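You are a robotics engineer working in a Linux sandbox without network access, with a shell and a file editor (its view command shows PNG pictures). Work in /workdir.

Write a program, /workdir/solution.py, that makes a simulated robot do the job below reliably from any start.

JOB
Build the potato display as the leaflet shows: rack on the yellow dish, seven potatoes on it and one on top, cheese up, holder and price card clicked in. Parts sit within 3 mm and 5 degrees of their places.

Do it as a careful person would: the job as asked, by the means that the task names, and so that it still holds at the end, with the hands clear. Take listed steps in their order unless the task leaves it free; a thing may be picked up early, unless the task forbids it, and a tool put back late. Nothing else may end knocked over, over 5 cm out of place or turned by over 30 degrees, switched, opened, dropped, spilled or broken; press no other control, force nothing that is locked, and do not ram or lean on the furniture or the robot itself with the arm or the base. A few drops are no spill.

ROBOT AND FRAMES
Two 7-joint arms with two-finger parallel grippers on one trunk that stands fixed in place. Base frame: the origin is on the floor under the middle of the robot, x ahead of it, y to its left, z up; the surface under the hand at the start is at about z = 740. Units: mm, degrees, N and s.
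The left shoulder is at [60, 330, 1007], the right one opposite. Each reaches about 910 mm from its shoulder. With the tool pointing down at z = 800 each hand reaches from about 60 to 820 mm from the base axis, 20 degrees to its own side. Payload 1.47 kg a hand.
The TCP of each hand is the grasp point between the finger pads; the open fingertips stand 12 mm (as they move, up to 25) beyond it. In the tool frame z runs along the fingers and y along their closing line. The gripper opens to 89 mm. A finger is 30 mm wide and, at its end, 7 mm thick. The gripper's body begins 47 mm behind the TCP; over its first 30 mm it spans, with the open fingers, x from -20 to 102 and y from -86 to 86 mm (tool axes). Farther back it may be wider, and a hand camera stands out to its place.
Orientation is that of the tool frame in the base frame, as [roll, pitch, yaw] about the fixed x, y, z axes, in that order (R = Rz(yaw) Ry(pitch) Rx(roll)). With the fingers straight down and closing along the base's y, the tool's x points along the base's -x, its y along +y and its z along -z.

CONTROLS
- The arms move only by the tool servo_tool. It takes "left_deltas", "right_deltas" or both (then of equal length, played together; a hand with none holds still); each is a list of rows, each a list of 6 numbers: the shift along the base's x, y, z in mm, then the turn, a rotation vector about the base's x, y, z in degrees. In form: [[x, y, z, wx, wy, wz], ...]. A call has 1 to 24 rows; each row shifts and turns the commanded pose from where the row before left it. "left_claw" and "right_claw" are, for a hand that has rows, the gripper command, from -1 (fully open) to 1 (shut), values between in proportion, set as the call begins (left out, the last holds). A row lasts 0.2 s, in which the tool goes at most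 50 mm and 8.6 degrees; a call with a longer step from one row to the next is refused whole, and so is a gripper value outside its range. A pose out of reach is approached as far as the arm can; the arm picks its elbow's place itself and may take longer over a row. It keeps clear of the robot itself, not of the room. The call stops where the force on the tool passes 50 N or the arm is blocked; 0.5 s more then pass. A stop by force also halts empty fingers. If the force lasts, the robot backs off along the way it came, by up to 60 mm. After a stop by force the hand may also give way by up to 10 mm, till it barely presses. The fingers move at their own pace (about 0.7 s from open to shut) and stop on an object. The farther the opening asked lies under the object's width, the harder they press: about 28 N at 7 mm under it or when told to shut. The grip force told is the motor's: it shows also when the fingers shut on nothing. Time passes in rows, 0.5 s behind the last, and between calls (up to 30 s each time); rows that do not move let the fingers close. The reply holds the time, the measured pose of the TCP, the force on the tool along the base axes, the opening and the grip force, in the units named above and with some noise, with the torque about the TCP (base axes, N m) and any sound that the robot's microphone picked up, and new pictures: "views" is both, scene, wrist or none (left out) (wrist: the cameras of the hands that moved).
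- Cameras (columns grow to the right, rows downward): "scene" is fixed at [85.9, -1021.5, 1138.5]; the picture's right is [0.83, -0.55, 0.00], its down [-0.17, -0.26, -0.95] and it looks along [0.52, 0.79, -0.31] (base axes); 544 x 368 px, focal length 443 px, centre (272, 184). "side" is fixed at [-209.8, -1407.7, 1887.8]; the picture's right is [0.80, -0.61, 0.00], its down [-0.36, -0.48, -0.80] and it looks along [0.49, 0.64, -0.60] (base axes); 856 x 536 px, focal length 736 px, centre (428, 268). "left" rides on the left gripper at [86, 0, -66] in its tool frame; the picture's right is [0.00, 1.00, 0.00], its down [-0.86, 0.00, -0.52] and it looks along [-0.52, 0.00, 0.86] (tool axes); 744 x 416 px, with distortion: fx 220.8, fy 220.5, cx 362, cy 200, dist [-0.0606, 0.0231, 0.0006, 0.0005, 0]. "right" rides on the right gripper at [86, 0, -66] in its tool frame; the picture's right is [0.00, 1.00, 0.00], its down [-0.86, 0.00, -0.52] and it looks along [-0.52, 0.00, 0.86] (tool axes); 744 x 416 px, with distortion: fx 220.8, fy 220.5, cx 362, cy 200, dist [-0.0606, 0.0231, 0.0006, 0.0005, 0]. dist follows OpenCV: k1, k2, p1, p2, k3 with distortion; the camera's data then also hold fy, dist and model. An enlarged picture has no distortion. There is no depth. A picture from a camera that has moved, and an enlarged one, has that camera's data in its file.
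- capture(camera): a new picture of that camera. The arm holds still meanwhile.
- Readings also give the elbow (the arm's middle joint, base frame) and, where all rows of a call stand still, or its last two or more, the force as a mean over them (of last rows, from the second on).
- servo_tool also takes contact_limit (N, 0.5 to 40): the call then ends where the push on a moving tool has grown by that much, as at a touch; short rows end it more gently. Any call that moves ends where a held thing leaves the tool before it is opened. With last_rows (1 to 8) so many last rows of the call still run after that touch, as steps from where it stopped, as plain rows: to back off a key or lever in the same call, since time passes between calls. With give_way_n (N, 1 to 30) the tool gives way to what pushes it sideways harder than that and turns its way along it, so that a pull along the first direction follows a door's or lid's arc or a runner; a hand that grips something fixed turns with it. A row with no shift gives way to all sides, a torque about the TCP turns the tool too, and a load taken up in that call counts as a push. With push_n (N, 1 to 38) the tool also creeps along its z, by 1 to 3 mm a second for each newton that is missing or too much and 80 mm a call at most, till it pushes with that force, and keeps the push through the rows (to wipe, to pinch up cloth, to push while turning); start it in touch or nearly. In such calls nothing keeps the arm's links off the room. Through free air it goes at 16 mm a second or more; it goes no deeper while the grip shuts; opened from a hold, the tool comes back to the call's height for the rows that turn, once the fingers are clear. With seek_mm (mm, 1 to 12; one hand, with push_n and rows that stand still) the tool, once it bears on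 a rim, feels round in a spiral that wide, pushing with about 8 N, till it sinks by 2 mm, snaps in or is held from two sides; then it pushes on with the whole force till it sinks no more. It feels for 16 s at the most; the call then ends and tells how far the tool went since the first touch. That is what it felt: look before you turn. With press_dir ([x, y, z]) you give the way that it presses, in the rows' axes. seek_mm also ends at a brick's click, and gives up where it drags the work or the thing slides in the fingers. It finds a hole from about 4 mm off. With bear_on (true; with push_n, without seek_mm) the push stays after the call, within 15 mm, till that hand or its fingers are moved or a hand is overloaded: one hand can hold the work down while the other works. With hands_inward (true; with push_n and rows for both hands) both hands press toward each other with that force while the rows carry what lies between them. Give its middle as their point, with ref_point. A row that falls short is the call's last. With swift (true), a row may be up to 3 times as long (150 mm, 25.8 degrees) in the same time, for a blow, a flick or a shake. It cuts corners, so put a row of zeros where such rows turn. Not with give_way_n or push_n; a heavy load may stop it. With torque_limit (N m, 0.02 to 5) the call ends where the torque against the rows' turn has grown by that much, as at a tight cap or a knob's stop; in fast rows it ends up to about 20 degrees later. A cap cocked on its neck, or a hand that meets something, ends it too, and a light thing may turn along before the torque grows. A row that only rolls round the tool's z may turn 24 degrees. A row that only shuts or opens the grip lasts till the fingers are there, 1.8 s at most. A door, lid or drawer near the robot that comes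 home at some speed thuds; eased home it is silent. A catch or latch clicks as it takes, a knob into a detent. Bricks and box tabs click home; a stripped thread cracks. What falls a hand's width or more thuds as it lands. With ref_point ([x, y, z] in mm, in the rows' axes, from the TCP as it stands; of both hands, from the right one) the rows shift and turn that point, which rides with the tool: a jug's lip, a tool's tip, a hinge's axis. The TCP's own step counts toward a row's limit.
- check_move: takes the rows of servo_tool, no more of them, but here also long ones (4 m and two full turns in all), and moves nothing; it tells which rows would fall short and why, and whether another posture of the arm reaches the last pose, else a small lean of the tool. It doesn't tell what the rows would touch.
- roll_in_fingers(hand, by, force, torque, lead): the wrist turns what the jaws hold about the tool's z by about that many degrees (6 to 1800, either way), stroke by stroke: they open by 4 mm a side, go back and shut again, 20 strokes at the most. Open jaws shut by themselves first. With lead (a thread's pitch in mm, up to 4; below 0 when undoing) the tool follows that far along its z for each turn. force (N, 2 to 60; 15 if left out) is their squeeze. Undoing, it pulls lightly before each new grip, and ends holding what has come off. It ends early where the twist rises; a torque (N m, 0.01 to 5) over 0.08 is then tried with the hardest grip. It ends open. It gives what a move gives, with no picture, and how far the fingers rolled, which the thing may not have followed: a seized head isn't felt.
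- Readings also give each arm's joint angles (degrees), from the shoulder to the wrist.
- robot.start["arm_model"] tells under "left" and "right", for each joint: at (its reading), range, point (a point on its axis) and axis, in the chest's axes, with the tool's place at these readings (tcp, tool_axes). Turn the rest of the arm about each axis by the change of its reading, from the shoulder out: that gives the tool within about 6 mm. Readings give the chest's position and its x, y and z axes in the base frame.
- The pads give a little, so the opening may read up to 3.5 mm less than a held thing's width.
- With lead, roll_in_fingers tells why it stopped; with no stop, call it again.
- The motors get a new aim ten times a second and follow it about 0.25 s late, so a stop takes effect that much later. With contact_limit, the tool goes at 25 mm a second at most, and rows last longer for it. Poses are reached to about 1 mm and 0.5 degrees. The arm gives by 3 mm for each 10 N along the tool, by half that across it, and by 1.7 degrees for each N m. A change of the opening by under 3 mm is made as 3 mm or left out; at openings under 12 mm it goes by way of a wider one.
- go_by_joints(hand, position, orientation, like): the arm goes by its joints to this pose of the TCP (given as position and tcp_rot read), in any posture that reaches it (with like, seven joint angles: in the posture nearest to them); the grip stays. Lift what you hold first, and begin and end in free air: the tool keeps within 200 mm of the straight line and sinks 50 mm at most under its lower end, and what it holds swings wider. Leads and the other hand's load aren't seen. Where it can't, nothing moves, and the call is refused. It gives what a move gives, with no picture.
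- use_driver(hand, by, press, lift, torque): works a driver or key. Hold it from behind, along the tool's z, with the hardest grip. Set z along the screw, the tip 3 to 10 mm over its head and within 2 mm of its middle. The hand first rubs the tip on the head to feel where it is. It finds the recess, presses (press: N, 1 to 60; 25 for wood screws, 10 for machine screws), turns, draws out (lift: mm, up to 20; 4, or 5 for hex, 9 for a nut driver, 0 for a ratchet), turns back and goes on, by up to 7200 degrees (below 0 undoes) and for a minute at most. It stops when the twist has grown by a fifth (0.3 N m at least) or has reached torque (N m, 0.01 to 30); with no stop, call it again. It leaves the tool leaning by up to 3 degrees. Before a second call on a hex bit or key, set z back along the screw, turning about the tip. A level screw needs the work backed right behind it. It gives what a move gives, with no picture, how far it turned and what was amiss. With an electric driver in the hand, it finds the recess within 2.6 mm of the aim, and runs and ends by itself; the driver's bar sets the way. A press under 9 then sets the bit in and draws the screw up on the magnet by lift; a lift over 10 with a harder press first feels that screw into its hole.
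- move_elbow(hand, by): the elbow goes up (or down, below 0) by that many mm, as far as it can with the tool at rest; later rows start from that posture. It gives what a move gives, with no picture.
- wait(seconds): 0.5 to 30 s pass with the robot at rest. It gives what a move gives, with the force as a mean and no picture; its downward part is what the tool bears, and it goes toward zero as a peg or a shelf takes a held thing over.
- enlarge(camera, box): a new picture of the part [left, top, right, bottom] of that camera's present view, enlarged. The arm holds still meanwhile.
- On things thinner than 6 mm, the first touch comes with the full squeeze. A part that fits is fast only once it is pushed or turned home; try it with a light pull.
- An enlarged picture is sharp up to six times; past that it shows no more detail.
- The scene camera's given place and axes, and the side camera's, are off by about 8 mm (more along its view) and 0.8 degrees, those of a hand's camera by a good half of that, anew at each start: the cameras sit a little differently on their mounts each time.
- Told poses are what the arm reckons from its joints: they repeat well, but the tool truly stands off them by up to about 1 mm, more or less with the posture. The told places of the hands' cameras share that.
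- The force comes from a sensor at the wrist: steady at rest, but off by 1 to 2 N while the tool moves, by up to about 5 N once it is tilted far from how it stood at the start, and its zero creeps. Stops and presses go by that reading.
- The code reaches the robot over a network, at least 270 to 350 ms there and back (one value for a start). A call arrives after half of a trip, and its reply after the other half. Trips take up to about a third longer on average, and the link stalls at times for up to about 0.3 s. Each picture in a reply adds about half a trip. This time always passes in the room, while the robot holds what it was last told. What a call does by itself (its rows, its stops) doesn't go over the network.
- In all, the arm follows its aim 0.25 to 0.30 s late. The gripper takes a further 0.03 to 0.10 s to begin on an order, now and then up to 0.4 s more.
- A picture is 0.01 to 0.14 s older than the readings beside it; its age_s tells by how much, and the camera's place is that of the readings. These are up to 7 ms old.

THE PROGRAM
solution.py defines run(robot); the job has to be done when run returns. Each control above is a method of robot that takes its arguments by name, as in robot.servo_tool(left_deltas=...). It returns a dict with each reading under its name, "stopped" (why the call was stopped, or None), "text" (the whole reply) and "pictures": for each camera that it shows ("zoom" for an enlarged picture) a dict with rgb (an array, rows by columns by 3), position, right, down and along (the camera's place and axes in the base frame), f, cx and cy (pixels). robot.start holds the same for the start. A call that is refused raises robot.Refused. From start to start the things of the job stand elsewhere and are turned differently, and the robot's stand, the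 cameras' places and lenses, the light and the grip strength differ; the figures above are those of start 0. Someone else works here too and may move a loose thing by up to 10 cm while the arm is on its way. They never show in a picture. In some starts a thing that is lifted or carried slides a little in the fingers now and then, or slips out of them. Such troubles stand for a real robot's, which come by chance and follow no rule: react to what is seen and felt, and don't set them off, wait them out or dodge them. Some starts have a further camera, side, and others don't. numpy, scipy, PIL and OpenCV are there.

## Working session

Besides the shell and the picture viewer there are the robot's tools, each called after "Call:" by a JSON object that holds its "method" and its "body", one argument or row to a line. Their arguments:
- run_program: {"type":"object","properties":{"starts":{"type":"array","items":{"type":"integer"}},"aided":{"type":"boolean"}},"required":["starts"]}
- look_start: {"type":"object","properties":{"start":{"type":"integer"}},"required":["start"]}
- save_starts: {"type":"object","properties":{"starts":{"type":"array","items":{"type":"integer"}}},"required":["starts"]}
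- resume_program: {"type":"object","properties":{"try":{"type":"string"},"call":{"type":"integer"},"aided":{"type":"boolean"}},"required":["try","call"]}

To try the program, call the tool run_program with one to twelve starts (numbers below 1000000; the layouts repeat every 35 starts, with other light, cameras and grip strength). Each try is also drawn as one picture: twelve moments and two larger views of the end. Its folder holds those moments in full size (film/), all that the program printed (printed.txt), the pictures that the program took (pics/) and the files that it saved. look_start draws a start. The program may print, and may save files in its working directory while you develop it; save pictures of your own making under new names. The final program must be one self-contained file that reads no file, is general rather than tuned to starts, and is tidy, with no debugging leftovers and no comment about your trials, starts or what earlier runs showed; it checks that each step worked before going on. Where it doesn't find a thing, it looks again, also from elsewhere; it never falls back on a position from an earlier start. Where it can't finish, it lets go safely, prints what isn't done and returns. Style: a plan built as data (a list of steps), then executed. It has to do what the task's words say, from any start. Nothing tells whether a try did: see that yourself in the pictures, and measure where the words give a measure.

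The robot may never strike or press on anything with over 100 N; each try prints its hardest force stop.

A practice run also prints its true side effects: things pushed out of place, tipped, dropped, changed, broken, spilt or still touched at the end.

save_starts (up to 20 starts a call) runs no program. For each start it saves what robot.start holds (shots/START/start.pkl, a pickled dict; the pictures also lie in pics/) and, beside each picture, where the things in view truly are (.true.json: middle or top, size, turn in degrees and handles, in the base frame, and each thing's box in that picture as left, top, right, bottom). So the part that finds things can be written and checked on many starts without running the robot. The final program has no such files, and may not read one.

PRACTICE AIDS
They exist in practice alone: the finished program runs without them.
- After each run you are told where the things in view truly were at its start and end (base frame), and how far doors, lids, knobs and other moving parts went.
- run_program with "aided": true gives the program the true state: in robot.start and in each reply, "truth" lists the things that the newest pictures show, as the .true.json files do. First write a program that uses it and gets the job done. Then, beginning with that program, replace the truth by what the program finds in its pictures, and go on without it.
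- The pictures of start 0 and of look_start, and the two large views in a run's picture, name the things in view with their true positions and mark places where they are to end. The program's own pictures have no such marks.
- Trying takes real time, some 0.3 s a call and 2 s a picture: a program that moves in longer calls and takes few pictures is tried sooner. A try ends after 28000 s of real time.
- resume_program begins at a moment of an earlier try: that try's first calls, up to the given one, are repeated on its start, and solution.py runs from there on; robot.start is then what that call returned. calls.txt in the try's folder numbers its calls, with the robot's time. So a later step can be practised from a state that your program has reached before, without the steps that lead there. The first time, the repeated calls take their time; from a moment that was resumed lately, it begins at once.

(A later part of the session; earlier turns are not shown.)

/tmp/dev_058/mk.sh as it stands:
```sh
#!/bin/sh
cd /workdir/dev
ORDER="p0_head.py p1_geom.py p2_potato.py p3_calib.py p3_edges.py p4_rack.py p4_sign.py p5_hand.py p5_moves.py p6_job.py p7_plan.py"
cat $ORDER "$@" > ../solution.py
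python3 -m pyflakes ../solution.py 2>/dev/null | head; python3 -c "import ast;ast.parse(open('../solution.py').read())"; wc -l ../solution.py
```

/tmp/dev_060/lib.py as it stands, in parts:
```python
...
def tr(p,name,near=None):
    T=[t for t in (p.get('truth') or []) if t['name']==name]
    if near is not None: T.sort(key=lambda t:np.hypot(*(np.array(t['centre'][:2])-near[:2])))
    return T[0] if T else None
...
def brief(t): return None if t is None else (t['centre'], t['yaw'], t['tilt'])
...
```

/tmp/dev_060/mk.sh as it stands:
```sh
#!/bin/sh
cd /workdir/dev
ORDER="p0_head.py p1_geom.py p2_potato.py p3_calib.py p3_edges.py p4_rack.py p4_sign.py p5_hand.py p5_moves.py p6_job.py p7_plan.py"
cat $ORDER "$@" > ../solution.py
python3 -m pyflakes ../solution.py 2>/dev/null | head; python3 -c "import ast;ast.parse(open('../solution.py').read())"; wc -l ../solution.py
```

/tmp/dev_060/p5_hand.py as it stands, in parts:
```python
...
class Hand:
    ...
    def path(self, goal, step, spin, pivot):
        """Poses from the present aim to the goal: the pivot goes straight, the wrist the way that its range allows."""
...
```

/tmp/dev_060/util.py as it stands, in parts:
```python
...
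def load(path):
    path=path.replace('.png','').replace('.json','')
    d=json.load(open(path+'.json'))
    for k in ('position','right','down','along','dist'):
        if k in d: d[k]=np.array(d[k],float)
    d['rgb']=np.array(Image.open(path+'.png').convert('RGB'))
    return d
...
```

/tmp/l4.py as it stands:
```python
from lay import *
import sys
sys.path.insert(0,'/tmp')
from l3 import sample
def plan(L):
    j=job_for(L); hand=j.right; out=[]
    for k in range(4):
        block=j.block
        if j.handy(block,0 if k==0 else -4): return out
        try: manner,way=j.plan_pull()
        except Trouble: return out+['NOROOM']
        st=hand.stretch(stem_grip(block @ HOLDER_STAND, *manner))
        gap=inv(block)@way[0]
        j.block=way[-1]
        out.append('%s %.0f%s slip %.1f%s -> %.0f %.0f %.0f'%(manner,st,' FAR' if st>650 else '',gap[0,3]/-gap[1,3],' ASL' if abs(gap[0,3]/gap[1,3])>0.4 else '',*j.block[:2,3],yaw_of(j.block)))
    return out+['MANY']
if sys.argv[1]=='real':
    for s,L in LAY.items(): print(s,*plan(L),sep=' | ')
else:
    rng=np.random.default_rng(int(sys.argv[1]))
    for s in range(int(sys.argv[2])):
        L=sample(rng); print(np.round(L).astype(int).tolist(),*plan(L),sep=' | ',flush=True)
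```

```bash
cd /workdir/dev; ./mk.sh dbg.py; (./py /tmp/l4.py 1 300 > /tmp/l4_1.txt &)
```

```text
2454 ../solution.py
```

Call:
{"method": "run_program", "body": {
  "starts": [24,59,34,69,18,20],
  "aided": true
}}

```text
start 24: the program ran to its end; ended at 1260 s after 822 calls; force stops 0; side effects: none; picture: runs/064_start24/film.png
truly, at the start (base frame, mm): square yellow dish middle [522.0, -179.0, 776.0], turned 93.0 degrees; potato rack middle [651.0, -485.0, 765.0], turned -15.0 degrees; cheese potato middle [533.0, 113.0, 764.0], turned 177.0 degrees; cheese potato middle [543.0, 199.0, 764.0], turned 170.0 degrees; cheese potato middle [549.0, 281.0, 764.0], turned -5.0 degrees; cheese potato middle [631.0, 103.0, 764.0], turned 174.0 degrees; cheese potato middle [638.0, 186.0, 764.0], turned -10.0 degrees; cheese potato middle [649.0, 274.0, 764.0], turned 179.0 degrees; cheese potato middle [726.0, 90.0, 764.0], turned -2.0 degrees; cheese potato middle [738.0, 178.0, 764.0], turned 172.0 degrees; card holder middle [931.0, -235.0, 811.0], turned -121.0 degrees; cheese potato price card middle [873.0, -335.0, 781.0], turned -121.0 degrees; dark baking tray middle [639.0, 187.0, 746.0], turned -96.0 degrees; uncapped kale pouch middle [607.0, 450.0, 806.0], turned -87.0 degrees; uncapped kale pouch middle [677.0, 450.0, 806.0], turned -92.0 degrees
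truly, at the end (base frame, mm): square yellow dish middle [521.0, -173.0, 776.0], turned 91.0 degrees; potato rack middle [520.0, -172.0, 820.0], turned -89.0 degrees; cheese potato middle [589.0, -217.0, 835.0], turned -89.0 degrees; cheese potato middle [587.0, -121.0, 835.0], turned -88.0 degrees; cheese potato middle [517.0, -95.0, 835.0], turned -88.0 degrees; cheese potato middle [520.0, -248.0, 835.0], turned -89.0 degrees; cheese potato middle [519.0, -171.0, 835.0], turned -88.0 degrees; cheese potato middle [447.0, -125.0, 835.0], turned -88.0 degrees; cheese potato middle [450.0, -222.0, 835.0], turned -88.0 degrees; cheese potato middle [519.0, -171.0, 874.0], turned -88.0 degrees; card holder middle [628.0, -169.0, 881.0], turned -88.0 degrees; cheese potato price card middle [628.0, -169.0, 969.0], turned -88.0 degrees; uncapped kale pouch middle [607.0, 450.0, 806.0], turned -87.0 degrees; uncapped carrot pouch middle [607.0, 570.0, 806.0], turned -93.0 degrees; uncapped kale pouch middle [677.0, 450.0, 806.0], turned -92.0 degrees; uncapped carrot pouch middle [677.0, 570.0, 806.0], turned -88.0 degrees
truly, parts that move: pizza box inner wall turns from 90 (shut) to 0 (open) degrees: 0 at the start, 0 to 0 on the way, 0 at the end; pizza box wall top turns from 90 (shut) to 0 (open) degrees: -0 at the start, -0 to -0 on the way, -0 at the end; pizza box left front ear turns from 90 (shut) to 0 (open) degrees: -0 at the start, -0 to -0 on the way, -0 at the end; pizza box front wall turns from 90 (shut) to 0 (open) degrees: -0 at the start, -0 to -0 on the way, -0 at the end; pizza box right front ear turns from 90 (shut) to 0 (open) degrees: -0 at the start, -0 to -0 on the way, -0 at the end
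rack on the dish: the rack is not where it was
The potato display is built.

start 59: the program ran to its end; ended at 1135 s after 782 calls; force stops 0; side effects: none; picture: runs/064_start59/film.png
truly, at the start (base frame, mm): square yellow dish middle [522.0, -178.0, 776.0], turned 93.0 degrees; potato rack middle [651.0, -485.0, 765.0], turned -15.0 degrees; cheese potato middle [533.0, 114.0, 764.0], turned 177.0 degrees; cheese potato middle [543.0, 199.0, 764.0], turned 170.0 degrees; cheese potato middle [549.0, 282.0, 764.0], turned -5.0 degrees; cheese potato middle [631.0, 103.0, 764.0], turned 174.0 degrees; cheese potato middle [637.0, 186.0, 764.0], turned -10.0 degrees; cheese potato middle [649.0, 274.0, 764.0], turned 179.0 degrees; cheese potato middle [726.0, 90.0, 764.0], turned -2.0 degrees; cheese potato middle [737.0, 178.0, 764.0], turned 172.0 degrees; card holder middle [931.0, -235.0, 811.0], turned -121.0 degrees; cheese potato price card middle [873.0, -334.0, 781.0], turned -121.0 degrees; dark baking tray middle [639.0, 187.0, 746.0], turned -96.0 degrees; uncapped kale pouch middle [607.0, 450.0, 806.0], turned -87.0 degrees; uncapped kale pouch middle [677.0, 450.0, 806.0], turned -92.0 degrees
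truly, at the end (base frame, mm): square yellow dish middle [522.0, -178.0, 776.0], turned 93.0 degrees; potato rack middle [521.0, -179.0, 820.0], turned -87.0 degrees; cheese potato middle [592.0, -222.0, 835.0], turned -87.0 degrees; cheese potato middle [587.0, -126.0, 835.0], turned -87.0 degrees; cheese potato middle [515.0, -102.0, 835.0], turned -87.0 degrees; cheese potato middle [525.0, -255.0, 835.0], turned -87.0 degrees; cheese potato middle [519.0, -178.0, 835.0], turned -87.0 degrees; cheese potato middle [447.0, -134.0, 835.0], turned -87.0 degrees; cheese potato middle [452.0, -231.0, 835.0], turned -87.0 degrees; cheese potato middle [521.0, -178.0, 874.0], turned -87.0 degrees; card holder middle [629.0, -174.0, 881.0], turned -87.0 degrees; cheese potato price card middle [630.0, -174.0, 969.0], turned -87.0 degrees; uncapped kale pouch middle [607.0, 450.0, 806.0], turned -87.0 degrees; uncapped carrot pouch middle [607.0, 570.0, 806.0], turned -93.0 degrees; uncapped kale pouch middle [677.0, 450.0, 806.0], turned -92.0 degrees; uncapped carrot pouch middle [677.0, 570.0, 806.0], turned -88.0 degrees
truly, parts that move: pizza box inner wall turns from 90 (shut) to 0 (open) degrees: 0 at the start, 0 to 0 on the way, 0 at the end; pizza box wall top turns from 90 (shut) to 0 (open) degrees: -0 at the start, -0 to -0 on the way, -0 at the end; pizza box left front ear turns from 90 (shut) to 0 (open) degrees: -0 at the start, -0 to -0 on the way, -0 at the end; pizza box front wall turns from 90 (shut) to 0 (open) degrees: -0 at the start, -0 to -0 on the way, -0 at the end
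left potato on the rack: the potato is not where it was
The potato display is built.

start 34: the program ran to its end; ended at 1137 s after 742 calls; force stops 0; side effects: none; picture: runs/064_start34/film.png
truly, at the start (base frame, mm): square yellow dish middle [616.0, -238.0, 776.0], turned -89.0 degrees; potato rack middle [510.0, -533.0, 765.0], turned 4.0 degrees; cheese potato middle [473.0, 59.0, 764.0], turned 178.0 degrees; cheese potato middle [480.0, 144.0, 764.0], turned 171.0 degrees; cheese potato middle [486.0, 227.0, 764.0], turned -4.0 degrees; cheese potato middle [570.0, 50.0, 764.0], turned 175.0 degrees; cheese potato middle [576.0, 133.0, 764.0], turned -9.0 degrees; cheese potato middle [585.0, 222.0, 764.0], turned 180.0 degrees; cheese potato middle [666.0, 38.0, 764.0], turned -1.0 degrees; cheese potato middle [676.0, 127.0, 764.0], turned 173.0 degrees; card holder middle [950.0, -300.0, 811.0], turned -117.0 degrees; cheese potato price card middle [899.0, -404.0, 781.0], turned -117.0 degrees; dark baking tray middle [577.0, 134.0, 746.0], turned -95.0 degrees; uncapped kale pouch middle [607.0, 400.0, 806.0], turned -87.0 degrees; uncapped kale pouch middle [677.0, 400.0, 806.0], turned -92.0 degrees
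truly, at the end (base frame, mm): square yellow dish middle [616.0, -238.0, 776.0], turned -89.0 degrees; potato rack middle [615.0, -238.0, 820.0], turned -89.0 degrees; cheese potato middle [684.0, -284.0, 835.0], turned -89.0 degrees; cheese potato middle [682.0, -188.0, 835.0], turned -89.0 degrees; cheese potato middle [612.0, -160.0, 835.0], turned -89.0 degrees; cheese potato middle [615.0, -314.0, 835.0], turned -89.0 degrees; cheese potato middle [612.0, -237.0, 835.0], turned -89.0 degrees; cheese potato middle [543.0, -190.0, 835.0], turned -89.0 degrees; cheese potato middle [544.0, -288.0, 835.0], turned -89.0 degrees; cheese potato middle [613.0, -237.0, 874.0], turned -89.0 degrees; card holder middle [723.0, -236.0, 881.0], turned -89.0 degrees; cheese potato price card middle [723.0, -236.0, 969.0], turned -89.0 degrees; uncapped kale pouch middle [607.0, 400.0, 806.0], turned -87.0 degrees; uncapped carrot pouch middle [607.0, 520.0, 806.0], turned -93.0 degrees; uncapped kale pouch middle [677.0, 400.0, 806.0], turned -92.0 degrees; uncapped carrot pouch middle [677.0, 520.0, 806.0], turned -88.0 degrees
truly, parts that move: pizza box inner wall turns from 90 (shut) to 0 (open) degrees: 0 at the start, 0 to 0 on the way, 0 at the end; pizza box wall top turns from 90 (shut) to 0 (open) degrees: -0 at the start, -0 to -0 on the way, -0 at the end; pizza box right front ear turns from 90 (shut) to 0 (open) degrees: -0 at the start, -0 to -0 on the way, -0 at the end; pizza box front wall turns from 90 (shut) to 0 (open) degrees: -0 at the start, -0 to -0 on the way, -0 at the end
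The potato display is built.

start 69: the program ran to its end; ended at 1275 s after 837 calls; force stops 0; side effects: none; picture: runs/064_start69/film.png
truly, at the start (base frame, mm): square yellow dish middle [615.0, -238.0, 776.0], turned -89.0 degrees; potato rack middle [510.0, -533.0, 765.0], turned 4.0 degrees; cheese potato middle [473.0, 59.0, 764.0], turned 178.0 degrees; cheese potato middle [481.0, 144.0, 764.0], turned 171.0 degrees; cheese potato middle [486.0, 227.0, 764.0], turned -4.0 degrees; cheese potato middle [570.0, 50.0, 764.0], turned 175.0 degrees; cheese potato middle [576.0, 133.0, 764.0], turned -9.0 degrees; cheese potato middle [586.0, 221.0, 764.0], turned 180.0 degrees; cheese potato middle [666.0, 38.0, 764.0], turned -1.0 degrees; cheese potato middle [676.0, 127.0, 764.0], turned 173.0 degrees; card holder middle [950.0, -301.0, 811.0], turned -117.0 degrees; cheese potato price card middle [899.0, -404.0, 781.0], turned -117.0 degrees; dark baking tray middle [577.0, 134.0, 746.0], turned -95.0 degrees; uncapped kale pouch middle [607.0, 400.0, 806.0], turned -87.0 degrees; uncapped kale pouch middle [677.0, 400.0, 806.0], turned -92.0 degrees
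truly, at the end (base frame, mm): square yellow dish middle [616.0, -238.0, 776.0], turned -89.0 degrees; potato rack middle [615.0, -238.0, 820.0], turned -89.0 degrees; cheese potato middle [684.0, -284.0, 835.0], turned -90.0 degrees; cheese potato middle [683.0, -188.0, 835.0], turned -90.0 degrees; cheese potato middle [613.0, -160.0, 835.0], turned -90.0 degrees; cheese potato middle [615.0, -314.0, 835.0], turned -89.0 degrees; cheese potato middle [613.0, -237.0, 835.0], turned -89.0 degrees; cheese potato middle [545.0, -286.0, 835.0], turned -89.0 degrees; cheese potato middle [614.0, -237.0, 874.0], turned -89.0 degrees; cheese potato middle [543.0, -190.0, 835.0], turned -89.0 degrees; card holder middle [724.0, -237.0, 881.0], turned -89.0 degrees; cheese potato price card middle [724.0, -237.0, 969.0], turned -89.0 degrees; uncapped kale pouch middle [607.0, 400.0, 806.0], turned -87.0 degrees; uncapped carrot pouch middle [607.0, 520.0, 806.0], turned -93.0 degrees; uncapped kale pouch middle [677.0, 400.0, 806.0], turned -92.0 degrees; uncapped carrot pouch middle [677.0, 520.0, 806.0], turned -88.0 degrees
truly, parts that move: pizza box inner wall turns from 90 (shut) to 0 (open) degrees: 0 at the start, 0 to 0 on the way, 0 at the end; pizza box wall top turns from 90 (shut) to 0 (open) degrees: -0 at the start, -0 to -0 on the way, -0 at the end; pizza box right front ear turns from 90 (shut) to 0 (open) degrees: -0 at the start, -0 to -0 on the way, -0 at the end; pizza box front wall turns from 90 (shut) to 0 (open) degrees: -0 at the start, -0 to -0 on the way, -0 at the end
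front right potato on the rack: the left hand was stopped
The potato display is built.

start 18: the program ran to its end; ended at 1085 s after 700 calls; force stops 0; side effects: none; picture: runs/064_start18/film.png
truly, at the start (base frame, mm): square yellow dish middle [597.0, -293.0, 776.0], turned 177.0 degrees; potato rack middle [592.0, -632.0, 765.0], turned 46.0 degrees; cheese potato middle [452.0, -73.0, 764.0], turned -178.0 degrees; cheese potato middle [453.0, 13.0, 764.0], turned 175.0 degrees; cheese potato middle [452.0, 96.0, 764.0], turned 0.0 degrees; cheese potato middle [550.0, -74.0, 764.0], turned 179.0 degrees; cheese potato middle [549.0, 8.0, 764.0], turned -5.0 degrees; cheese potato middle [552.0, 98.0, 764.0], turned -176.0 degrees; cheese potato middle [646.0, -79.0, 764.0], turned 3.0 degrees; cheese potato middle [649.0, 10.0, 764.0], turned 177.0 degrees; card holder middle [839.0, -455.0, 811.0], turned -104.0 degrees; cheese potato price card middle [813.0, -567.0, 781.0], turned -104.0 degrees; dark baking tray middle [550.0, 10.0, 746.0], turned -91.0 degrees; uncapped kale pouch middle [557.0, 300.0, 806.0], turned -87.0 degrees; uncapped kale pouch middle [627.0, 300.0, 806.0], turned -92.0 degrees
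truly, at the end (base frame, mm): square yellow dish middle [597.0, -293.0, 776.0], turned 177.0 degrees; potato rack middle [596.0, -293.0, 820.0], turned -94.0 degrees; cheese potato middle [662.0, -344.0, 835.0], turned -94.0 degrees; cheese potato middle [668.0, -248.0, 835.0], turned -94.0 degrees; cheese potato middle [595.0, -291.0, 835.0], turned -94.0 degrees; cheese potato middle [590.0, -368.0, 835.0], turned -94.0 degrees; cheese potato middle [599.0, -215.0, 835.0], turned -94.0 degrees; cheese potato middle [529.0, -239.0, 835.0], turned -93.0 degrees; cheese potato middle [521.0, -336.0, 835.0], turned -94.0 degrees; cheese potato middle [595.0, -292.0, 874.0], turned -94.0 degrees; card holder middle [704.0, -299.0, 881.0], turned -93.0 degrees; cheese potato price card middle [705.0, -299.0, 969.0], turned -94.0 degrees; uncapped carrot pouch middle [557.0, 420.0, 806.0], turned -93.0 degrees; uncapped kale pouch middle [557.0, 300.0, 806.0], turned -87.0 degrees; uncapped carrot pouch middle [627.0, 420.0, 806.0], turned -88.0 degrees; uncapped kale pouch middle [627.0, 300.0, 806.0], turned -92.0 degrees
truly, parts that move: pizza box inner wall turns from 90 (shut) to 0 (open) degrees: 0 at the start, 0 to 0 on the way, 0 at the end
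middle potato on the rack: the potato is not where it was
The potato display is built.

start 20: the program ran to its end; ended at 1229 s after 762 calls; force stops 0; side effects: none; picture: runs/064_start20/film.png
truly, at the start (base frame, mm): square yellow dish middle [615.0, -128.0, 776.0], turned -92.0 degrees; potato rack middle [579.0, -424.0, 765.0], turned 5.0 degrees; cheese potato middle [508.0, 99.0, 764.0], turned -174.0 degrees; cheese potato middle [503.0, 184.0, 764.0], turned 179.0 degrees; cheese potato middle [496.0, 267.0, 764.0], turned 4.0 degrees; cheese potato middle [606.0, 104.0, 764.0], turned -177.0 degrees; cheese potato middle [599.0, 187.0, 764.0], turned -1.0 degrees; cheese potato middle [596.0, 276.0, 764.0], turned -172.0 degrees; cheese potato middle [702.0, 107.0, 764.0], turned 7.0 degrees; cheese potato middle [699.0, 196.0, 764.0], turned -179.0 degrees; card holder middle [900.0, -260.0, 811.0], turned -112.0 degrees; cheese potato price card middle [857.0, -366.0, 781.0], turned -112.0 degrees; dark baking tray middle [600.0, 189.0, 746.0], turned -87.0 degrees; uncapped kale pouch middle [557.0, 450.0, 806.0], turned -87.0 degrees; uncapped kale pouch middle [627.0, 450.0, 806.0], turned -92.0 degrees
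truly, at the end (base frame, mm): square yellow dish middle [615.0, -128.0, 776.0], turned -92.0 degrees; potato rack middle [614.0, -128.0, 820.0], turned -92.0 degrees; cheese potato middle [545.0, -77.0, 835.0], turned -92.0 degrees; cheese potato middle [542.0, -172.0, 835.0], turned -92.0 degrees; cheese potato middle [681.0, -178.0, 835.0], turned -92.0 degrees; cheese potato middle [613.0, -126.0, 874.0], turned -92.0 degrees; cheese potato middle [684.0, -81.0, 835.0], turned -92.0 degrees; cheese potato middle [613.0, -126.0, 835.0], turned -92.0 degrees; cheese potato middle [610.0, -205.0, 835.0], turned -92.0 degrees; cheese potato middle [616.0, -50.0, 835.0], turned -92.0 degrees; card holder middle [723.0, -131.0, 881.0], turned -92.0 degrees; cheese potato price card middle [724.0, -131.0, 969.0], turned -92.0 degrees; uncapped kale pouch middle [557.0, 450.0, 806.0], turned -87.0 degrees; uncapped carrot pouch middle [557.0, 570.0, 806.0], turned -93.0 degrees; uncapped kale pouch middle [627.0, 450.0, 806.0], turned -92.0 degrees; uncapped carrot pouch middle [627.0, 570.0, 806.0], turned -88.0 degrees
truly, parts that move: pizza box inner wall turns from 90 (shut) to 0 (open) degrees: 0 at the start, 0 to 0 on the way, 0 at the end; pizza box wall top turns from 90 (shut) to 0 (open) degrees: -0 at the start, -0 to -0 on the way, -0 at the end; pizza box front wall turns from 90 (shut) to 0 (open) degrees: -0 at the start, -0 to -0 on the way, -0 at the end
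back right potato on the rack: the potato is not where it was
The potato display is built.
```

```bash
cd /workdir/runs; sed -n '/ACT rack on the dish/,/DONE block within/p' 064_start24/log.txt | cut -c1-230; for s in 24 59 34 69 18 20; do echo == $s; grep "see_block" 064_start$s/log.txt | cut -c1-130 | awk '{print $9,$10,$11,$12,$13,$14}' | uniq; done; cd ../dev; ./py near.py 064 | tail -20; grep -c . /tmp/l4_1.txt; grep NOROOM /tmp/l4_1.txt; grep -c FAR /tmp/l4_1.txt; grep -c ASL /tmp/l4_1.txt
```

```text
ACT rack on the dish #71 113s R [-41, 6, 61, 99, -5, 78, 22] [130, -330, 1296]
    020_findlooserack_rz see_rack (651.0 -484.1 760.0 yaw 74.9 tilt 0.0) 0.71 T(651 -485 765 yaw -15 tilt 0)
    021_setrack_rw see_rack (648.5 -488.0 760.0 yaw -15.9 tilt 0.0) 0.46 T(569 -453 765 yaw -16 tilt 0)
  TROUBLE #81 ['x', 'setrack'] the rack is not where it was
ACT rack on the dish #89 141s R [-59, 9, 47, 115, -8, 59, -84] [134, -380, 1291]
    023_findlooserack_rz see_rack (569.3 -451.9 760.0 yaw 74.1 tilt 0.0) 0.74 T(569 -453 765 yaw -16 tilt 0)
    024_setrack_rw see_rack (568.3 -452.3 760.0 yaw -15.8 tilt 0.0) 0.69 T(569 -453 765 yaw -16 tilt 0)
    025_setrack_rw see_rack (519.6 -178.7 846.0 yaw -87.6 tilt 1.2) 0.80 T(520 -179 851 yaw -87 tilt 1)
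    in hand rack [-0.5, -1.3, -1.7, -0.4, 1.2, -0.4]
    026_setrack_rw see_rack (521.7 -178.3 827.5 yaw -86.5 tilt 0.3) 0.83 T(522 -178 833 yaw -86 tilt 1)
    in hand rack [0.1, 0.1, -0.1, 0.2, -0.0, 0.1]
    joints #126 198s right [-14, -25, 0, 125, 2, 70, -15] [439.6, -419.4, 1080.5] None
    027_finddish_rz see_dish (520.1 -172.9 811.0 yaw -88.6 tilt 0.0) 0.84 T(521 -173 776 yaw 91 tilt 0)
    027_finddish_rz see_rack (521.0 -178.0 814.8 yaw -86.7 tilt 0.3) 0.93 T(521 -178 820 yaw -87 tilt 0)
    OFF racksits [5.1, 0.7, -0.2, -0.3, -0.1, 1.9] False
ACT rack on the dish #129 202s R [-3, 3, 21, 100, -1, 78, 19] [124, -314, 1297]
    028_setrack_rw see_rack (521.1 -178.8 814.8 yaw -86.7 tilt 0.3) 0.82 T(521 -178 820 yaw -87 tilt 0)
    029_setrack_rw see_rack (521.5 -174.1 846.6 yaw -89.0 tilt 0.6) 0.75 T(522 -173 851 yaw -89 tilt 0)
    in hand rack [1.1, 0.6, -0.7, 0.1, -0.8, -0.1]
    030_setrack_rw see_rack (519.9 -173.3 827.3 yaw -88.4 tilt 0.2) 0.76 T(520 -172 832 yaw -89 tilt 0)
    in hand rack [-0.1, 0.1, 0.0, -0.2, -0.1, 0.0]
    031_finddish_rz see_dish (520.0 -172.9 811.0 yaw -88.6 tilt 0.0) 0.86 T(521 -173 776 yaw 91 tilt 0)
    031_finddish_rz see_rack (519.7 -172.0 814.9 yaw -88.6 tilt 0.2) 0.93 T(520 -172 820 yaw -89 tilt 0)
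    OFF racksits [-0.9, -0.3, -0.1, -0.2, -0.1, -0.0] True
DONE rack on the dish #161 244s
    033_findblock_rz see_block (903.1 -284.3 768.0 yaw -120.9 tilt 0.0) 0.75 T(903 -285 754 yaw -121 tilt 0)
ACT block within reach #167 254s R [3, 25, 11, 85, -15, 41, 20] [232, -313, 1250]
    033_findblock_rz see_outline (930.4 -234.8 746.0 yaw -120.9 tilt 0.0) 0.94 
    034_takeholder_rw see_outline (930.7 -236.0 746.0 yaw -120.4 tilt 0.0) 0.88 
    035_findblock_rz see_block (781.0 -334.7 768.0 yaw -122.3 tilt 0.0) 0.90 T(781 -335 754 yaw -122 tilt 0)
DONE block within reach #181 285s
== 24
0.0) 0.75 T(903 -285 754 yaw
0.0) 0.90 T(781 -335 754 yaw
0.0) 0.88 T(781 -335 754 yaw
0.0) 0.90 T(781 -335 754 yaw
0.0) 0.91 T(781 -335 754 yaw
0.0) 0.87 T(890 -279 754 yaw
== 59
0.0) 0.70 T(903 -285 754 yaw
0.0) 0.89 T(781 -335 754 yaw
0.0) 0.90 T(781 -335 754 yaw
0.0) 0.92 T(781 -335 754 yaw
0.0) 0.91 T(890 -279 754 yaw
== 34
0.0) 0.88 T(925 -352 754 yaw
0.0) 0.92 T(803 -412 754 yaw
0.0) 0.88 T(803 -412 754 yaw
0.0) 0.89 T(803 -412 754 yaw
0.0) 0.92 T(803 -413 754 yaw
0.0) 0.88 T(803 -413 754 yaw
0.0) 0.91 T(901 -350 754 yaw
== 69
0.0) 0.87 T(925 -353 754 yaw
0.0) 0.89 T(803 -413 754 yaw
0.0) 0.88 T(803 -413 754 yaw
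0.0) 0.92 T(803 -413 754 yaw
0.0) 0.72 T(803 -413 754 yaw
0.0) 0.71 T(896 -349 754 yaw
== 18
0.0) 0.87 T(827 -511 754 yaw
0.0) 0.90 T(772 -495 754 yaw
0.0) 0.84 T(772 -495 754 yaw
0.0) 0.86 T(772 -495 754 yaw
0.0) 0.90 T(771 -495 754 yaw
0.0) 0.84 T(772 -496 754 yaw
0.0) 0.71 T(828 -515 754 yaw
== 20
0.0) 0.73 T(879 -313 754 yaw
0.0) 0.88 T(808 -304 754 yaw
0.0) 0.89 T(808 -304 754 yaw
0.0) 0.87 T(808 -304 754 yaw
0.0) 0.91 T(808 -304 754 yaw
0.0) 0.91 T(809 -305 754 yaw
0.0) 0.81 T(879 -324 754 yaw
064_start18 {'fing': (39, 680, 'findblock', 'r'), 'body': (50, 684, 'returnblock', 'r'), 'wrist': (62, 685, 'returnblock', 'r')}
064_start20 {'fing': (39, 741, 'findblock', 'r'), 'body': (38, 746, 'returnblock', 'r'), 'wrist': (74, 747, 'returnblock', 'r')}
064_start24 {'fing': (25, 797, 'findblock', 'r'), 'body': (57, 803, 'drag', 'r'), 'wrist': (35, 805, 'drag', 'r')}
064_start34 {'fing': (36, 717, 'findblock', 'r'), 'body': (57, 730, 'findblock', 'r'), 'wrist': (57, 724, 'drag', 'r')}
064_start59 {'fing': (24, 760, 'drag', 'r'), 'body': (54, 763, 'drag', 'r'), 'wrist': (38, 765, 'drag', 'r')}
064_start69 {'fing': (35, 833, 'recover', 'r'), 'body': (57, 826, 'findblock', 'r'), 'wrist': (39, 820, 'drag', 'r')}
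300
2
7
```

```bash
cd /workdir/dev; cat > /tmp/c5.py <<'E'
from lib import *
for f in sorted(glob.glob('../runs/064_start24/0[12]*.json'))[7:]:
    p=json.load(open(f)); print(os.path.basename(f), brief(tr(p,'square yellow dish')), brief(tr(p,'potato rack')))
E
./py /tmp/c5.py; awk '$1>=72 && $1<=127' ../runs/064_start24/trace.txt | cut -c1-190
```

```text
017_finddish_rz.json ([522.0, -179.0, 776.0], 93.0, 0) ([651.0, -485.0, 765.0], -15.0, 0)
018_finddish_rz.json ([522.0, -179.0, 776.0], 93.0, 0) ([651.0, -485.0, 765.0], -15.0, 0)
019_findlooserack_rw.json ([522.0, -179.0, 776.0], 93.0, 0) ([651.0, -485.0, 765.0], -15.0, 0)
020_findlooserack_rz.json ([522.0, -179.0, 776.0], 93.0, 0) ([651.0, -485.0, 765.0], -15.0, 0)
021_setrack_rw.json ([522.0, -179.0, 776.0], 93.0, 0) ([569.0, -453.0, 765.0], -16.0, 0)
022_findlooserack_rw.json ([522.0, -179.0, 776.0], 93.0, 0) ([569.0, -453.0, 765.0], -16.0, 0)
023_findlooserack_rz.json ([522.0, -179.0, 776.0], 93.0, 0) ([569.0, -453.0, 765.0], -16.0, 0)
024_setrack_rw.json ([522.0, -179.0, 776.0], 93.0, 0) ([569.0, -453.0, 765.0], -16.0, 0)
025_setrack_rw.json ([521.0, -173.0, 776.0], 91.0, 0) ([520.0, -179.0, 851.0], -87.0, 1)
026_setrack_rw.json ([521.0, -173.0, 776.0], 91.0, 0) ([522.0, -178.0, 833.0], -86.0, 1)
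027_finddish_rz.json ([521.0, -173.0, 776.0], 91.0, 0) ([521.0, -178.0, 820.0], -87.0, 0)
028_setrack_rw.json ([521.0, -173.0, 776.0], 91.0, 0) ([521.0, -178.0, 820.0], -87.0, 0)
029_setrack_rw.json ([521.0, -173.0, 776.0], 91.0, 0) ([522.0, -173.0, 851.0], -89.0, 0)
72 116 findlooserack r 6 [550.8, -381.2, 1121.3] [-180.0, -25.7, 0.0] F [-0.4, -0.2, 0.0] w 88.9 [-47, -20, 34, 117, 20, 56, -21] None
73 117 findlooserack r 1 [550.7, -381.2, 1120.9] [179.9, -25.7, -0.1] F [-0.6, 0.3, 0.3] w 88.9 [-47, -20, 34, 117, 20, 56, -20] None
75 120 findlooserack r 5 [614.0, -483.1, 1008.4] [179.8, -9.9, 0.1] F [-0.2, -0.2, 0.0] w 88.9 [-48, 14, 36, 98, -7, 61, -11] None
76 122 findlooserack r 1 [613.9, -483.0, 1007.5] [179.8, -9.9, 0.1] F [-0.4, 0.0, 0.1] w 88.9 [-48, 14, 36, 98, -7, 61, -11] None
78 126 setrack r 11 [537.0, -454.6, 932.5] [179.9, 0.0, 75.0] F [0.1, 0.0, 0.0] w 29.7 [-59, 9, 47, 115, -8, 59, -84] None
79 128 setrack r 5 [537.9, -454.2, 828.2] [179.9, 0.0, 74.9] F [0.3, -0.6, 0.0] w 29.7 [-55, 21, 42, 122, -20, 44, -75] None
80 129 setrack r 1 [537.1, -453.7, 827.9] [179.8, 0.0, 74.9] F [0.0, 0.0, 0.0] w 29.7 [-56, 21, 43, 122, -20, 44, -75] None
82 131 recover l 1 [403.7, 399.8, 1080.7] [179.7, -10.3, 0.0] F [-0.2, 0.2, -0.2] w 88.9 [11, -35, -18, 131, -9, 73, -2] None
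83 132 recover l 1 [403.7, 399.8, 1080.7] [179.7, -10.3, 0.0] F [-0.3, 0.2, -0.1] w 88.9 [11, -35, -18, 131, -9, 73, -2] None
84 133 recover l 1 [403.7, 399.8, 1080.7] [179.7, -10.3, 0.0] F [-0.4, 0.3, 0.0] w 88.9 [11, -35, -18, 131, -9, 73, -2] None
85 135 recover l 2 [403.7, 399.8, 1080.7] [179.7, -10.3, 0.0] F [-0.2, 0.2, 0.1] w 88.9 [11, -35, -18, 131, -9, 73, -2] None
86 136 recover r 1 [537.1, -453.8, 827.9] [179.9, 0.0, 74.9] F [0.1, -0.1, 0.2] w 29.7 [-56, 21, 43, 122, -20, 44, -75] None
87 137 recover r 3 [537.5, -454.6, 858.5] [179.8, 0.0, 74.9] F [0.5, -0.1, -0.1] w 29.7 [-57, 17, 44, 120, -16, 48, -78] None
88 139 recover r 6 [537.2, -454.7, 934.8] [179.8, 0.0, 74.9] F [-0.3, -0.1, -0.5] w 29.7 [-59, 9, 47, 115, -8, 59, -84] None
89 141 recover r 2 [537.5, -454.1, 935.5] [179.8, 0.0, 74.9] F [0.0, 0.1, -0.3] w 88.9 [-59, 9, 47, 115, -8, 59, -84] None
90 144 findlooserack r 13 [551.4, -381.1, 1122.3] [-179.8, -25.7, -0.4] F [-0.2, -0.1, 0.2] w 88.9 [-64, -25, 46, 116, 30, 59, -27] None
91 146 findlooserack r 1 [551.6, -380.7, 1122.6] [-179.9, -25.7, -0.2] F [-0.3, 0.1, 0.2] w 88.9 [-64, -25, 46, 116, 30, 59, -27] None
93 148 findlooserack r 4 [579.1, -452.4, 1023.3] [-179.8, 0.1, -0.2] F [0.0, -0.6, 0.0] w 88.9 [-65, 20, 61, 94, -17, 77, -1] None
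94 149 findlooserack r 1 [578.8, -452.0, 1023.4] [-179.9, 0.1, -0.1] F [0.2, 0.1, -0.1] w 88.9 [-65, 19, 61, 94, -17, 77, -1] None
96 153 setrack r 10 [456.3, -420.4, 935.9] [179.9, 0.2, 74.1] F [-0.1, 0.1, 0.0] w 29.7 [-74, -19, 57, 132, 18, 59, -102] None
97 155 setrack r 5 [456.7, -420.4, 830.5] [-179.9, 0.2, 74.0] F [0.1, -0.3, 0.3] w 29.7 [-79, 3, 66, 141, -5, 38, -83] None
98 156 setrack r 1 [456.6, -420.4, 830.6] [-180.0, 0.2, 74.0] F [-0.1, -0.2, 0.2] w 29.7 [-79, 3, 66, 141, -5, 38, -83] None
100 160 setrack r 8 [456.5, -420.1, 790.6] [-180.0, 0.2, 74.0] F [0.0, -0.1, 0.1] w 29.7 [-74, 14, 59, 141, -23, 34, -70] None
101 161 setrack r 2 [456.5, -420.3, 790.8] [-180.0, 0.2, 74.0] F [0.1, 0.1, 0.1] w 2.1 [-74, 14, 59, 141, -23, 34, -70] None
102 164 setrack r 8 [456.6, -419.7, 936.0] [-179.7, 0.2, 73.9] F [0.3, -0.2, -1.4] w 2.1 [-76, -20, 59, 132, 20, 60, -102] None
103 166 setrack r 11 [514.7, -61.8, 935.7] [-179.9, 0.0, 3.0] F [0.2, -0.2, -1.5] w 2.1 [-85, -47, 94, 103, 49, 78, -5] None
104 168 setrack r 4 [514.7, -61.7, 878.0] [180.0, 0.1, 2.7] F [-0.1, 0.0, -1.7] w 2.1 [-86, -51, 99, 107, 54, 73, -7] None
105 169 setrack r 1 [514.6, -61.8, 878.5] [180.0, 0.1, 2.7] F [0.1, -0.1, -1.5] w 2.1 [-86, -51, 99, 107, 54, 73, -7] None
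107 172 setrack r 3 [515.1, -61.7, 857.2] [178.9, 0.0, 3.2] F [-0.2, -0.1, -1.5] w 2.1 [-87, -53, 101, 108, 55, 71, -8] None
108 173 setrack r 1 [515.0, -61.5, 857.5] [178.9, 0.0, 3.3] F [-0.2, -0.1, -1.4] w 2.1 [-86, -53, 101, 108, 55, 71, -8] None
109 174 setrack r 1 [513.9, -61.7, 857.2] [178.7, -0.2, 3.3] F [-0.1, -0.1, -1.5] w 2.1 [-86, -53, 101, 108, 55, 70, -8] None
110 175 setrack r 1 [513.9, -61.4, 857.1] [178.7, -0.1, 3.3] F [-0.1, -0.1, -1.5] w 2.1 [-86, -53, 101, 108, 55, 70, -8] None
111 176 setrack r 1 [514.4, -61.2, 856.9] [178.6, -0.3, 3.7] F [-0.1, -0.3, -1.9] w 2.1 [-86, -53, 101, 108, 55, 70, -8] None
112 177 setrack r 1 [514.3, -60.7, 857.2] [178.6, -0.3, 3.7] F [-0.1, 0.1, -1.5] w 2.1 [-86, -53, 101, 108, 55, 70, -8] None
113 178 setrack r 1 [514.3, -60.7, 857.2] [178.6, -0.3, 3.7] F [-0.1, -0.1, -1.6] w 2.1 [-86, -53, 101, 108, 55, 70, -8] None
115 180 setrack r 1 [514.4, -60.9, 848.1] [178.9, -0.3, 3.2] F [0.0, -0.3, -1.8] w 2.1 [-87, -54, 102, 108, 56, 69, -8] None
116 181 setrack r 1 [514.4, -60.7, 848.3] [179.0, -0.3, 3.2] F [-0.2, -0.1, -1.8] w 2.1 [-86, -54, 102, 108, 56, 69, -8] None
117 182 setrack r 1 [514.5, -60.7, 847.7] [178.7, 0.0, 3.2] F [-0.1, 0.1, -1.6] w 2.1 [-87, -54, 102, 108, 56, 70, -8] None
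118 183 setrack r 1 [514.4, -60.6, 847.7] [178.7, 0.0, 3.2] F [-0.2, 0.3, -1.5] w 2.1 [-87, -54, 102, 108, 56, 70, -8] None
119 184 setrack r 1 [514.7, -61.8, 848.2] [179.0, 0.0, 3.7] F [-0.4, 0.0, -1.6] w 2.1 [-87, -53, 102, 108, 56, 70, -8] None
120 186 setrack r 1 [514.6, -61.7, 848.2] [179.0, 0.0, 3.7] F [-0.5, 0.1, -1.5] w 2.1 [-87, -53, 102, 108, 56, 70, -8] None
121 188 setrack r 5 [514.8, -60.7, 845.7] [178.9, 0.2, 3.2] F [0.1, 0.0, 2.5] w 2.1 [-87, -54, 102, 108, 56, 70, -8] None
122 189 setrack r 2 [514.6, -60.6, 843.6] [178.9, 0.2, 3.2] F [0.2, -0.2, -0.2] w 14.0 [-87, -54, 103, 108, 56, 70, -8] None
123 191 setrack r 5 [514.3, -60.5, 935.1] [178.9, 0.1, 3.2] F [0.0, 0.1, -0.1] w 14.0 [-85, -48, 94, 102, 48, 79, -4] None
124 193 setrack r 2 [514.4, -60.6, 935.4] [178.9, 0.2, 3.2] F [-0.1, 0.3, -0.1] w 88.9 [-85, -48, 94, 102, 48, 79, -4] None
125 196 finddish r 10 [440.0, -419.4, 1080.6] [179.9, -9.9, -0.1] F [-0.1, 0.1, 0.4] w 88.9 [-75, -38, 43, 123, 31, 80, -40] None
127 201 finddish r 7 [529.5, -178.7, 1055.1] [-179.9, 0.0, -0.3] F [0.1, -0.1, 0.6] w 88.9 [-3, 3, 21, 99, -1, 78, 19] None
```

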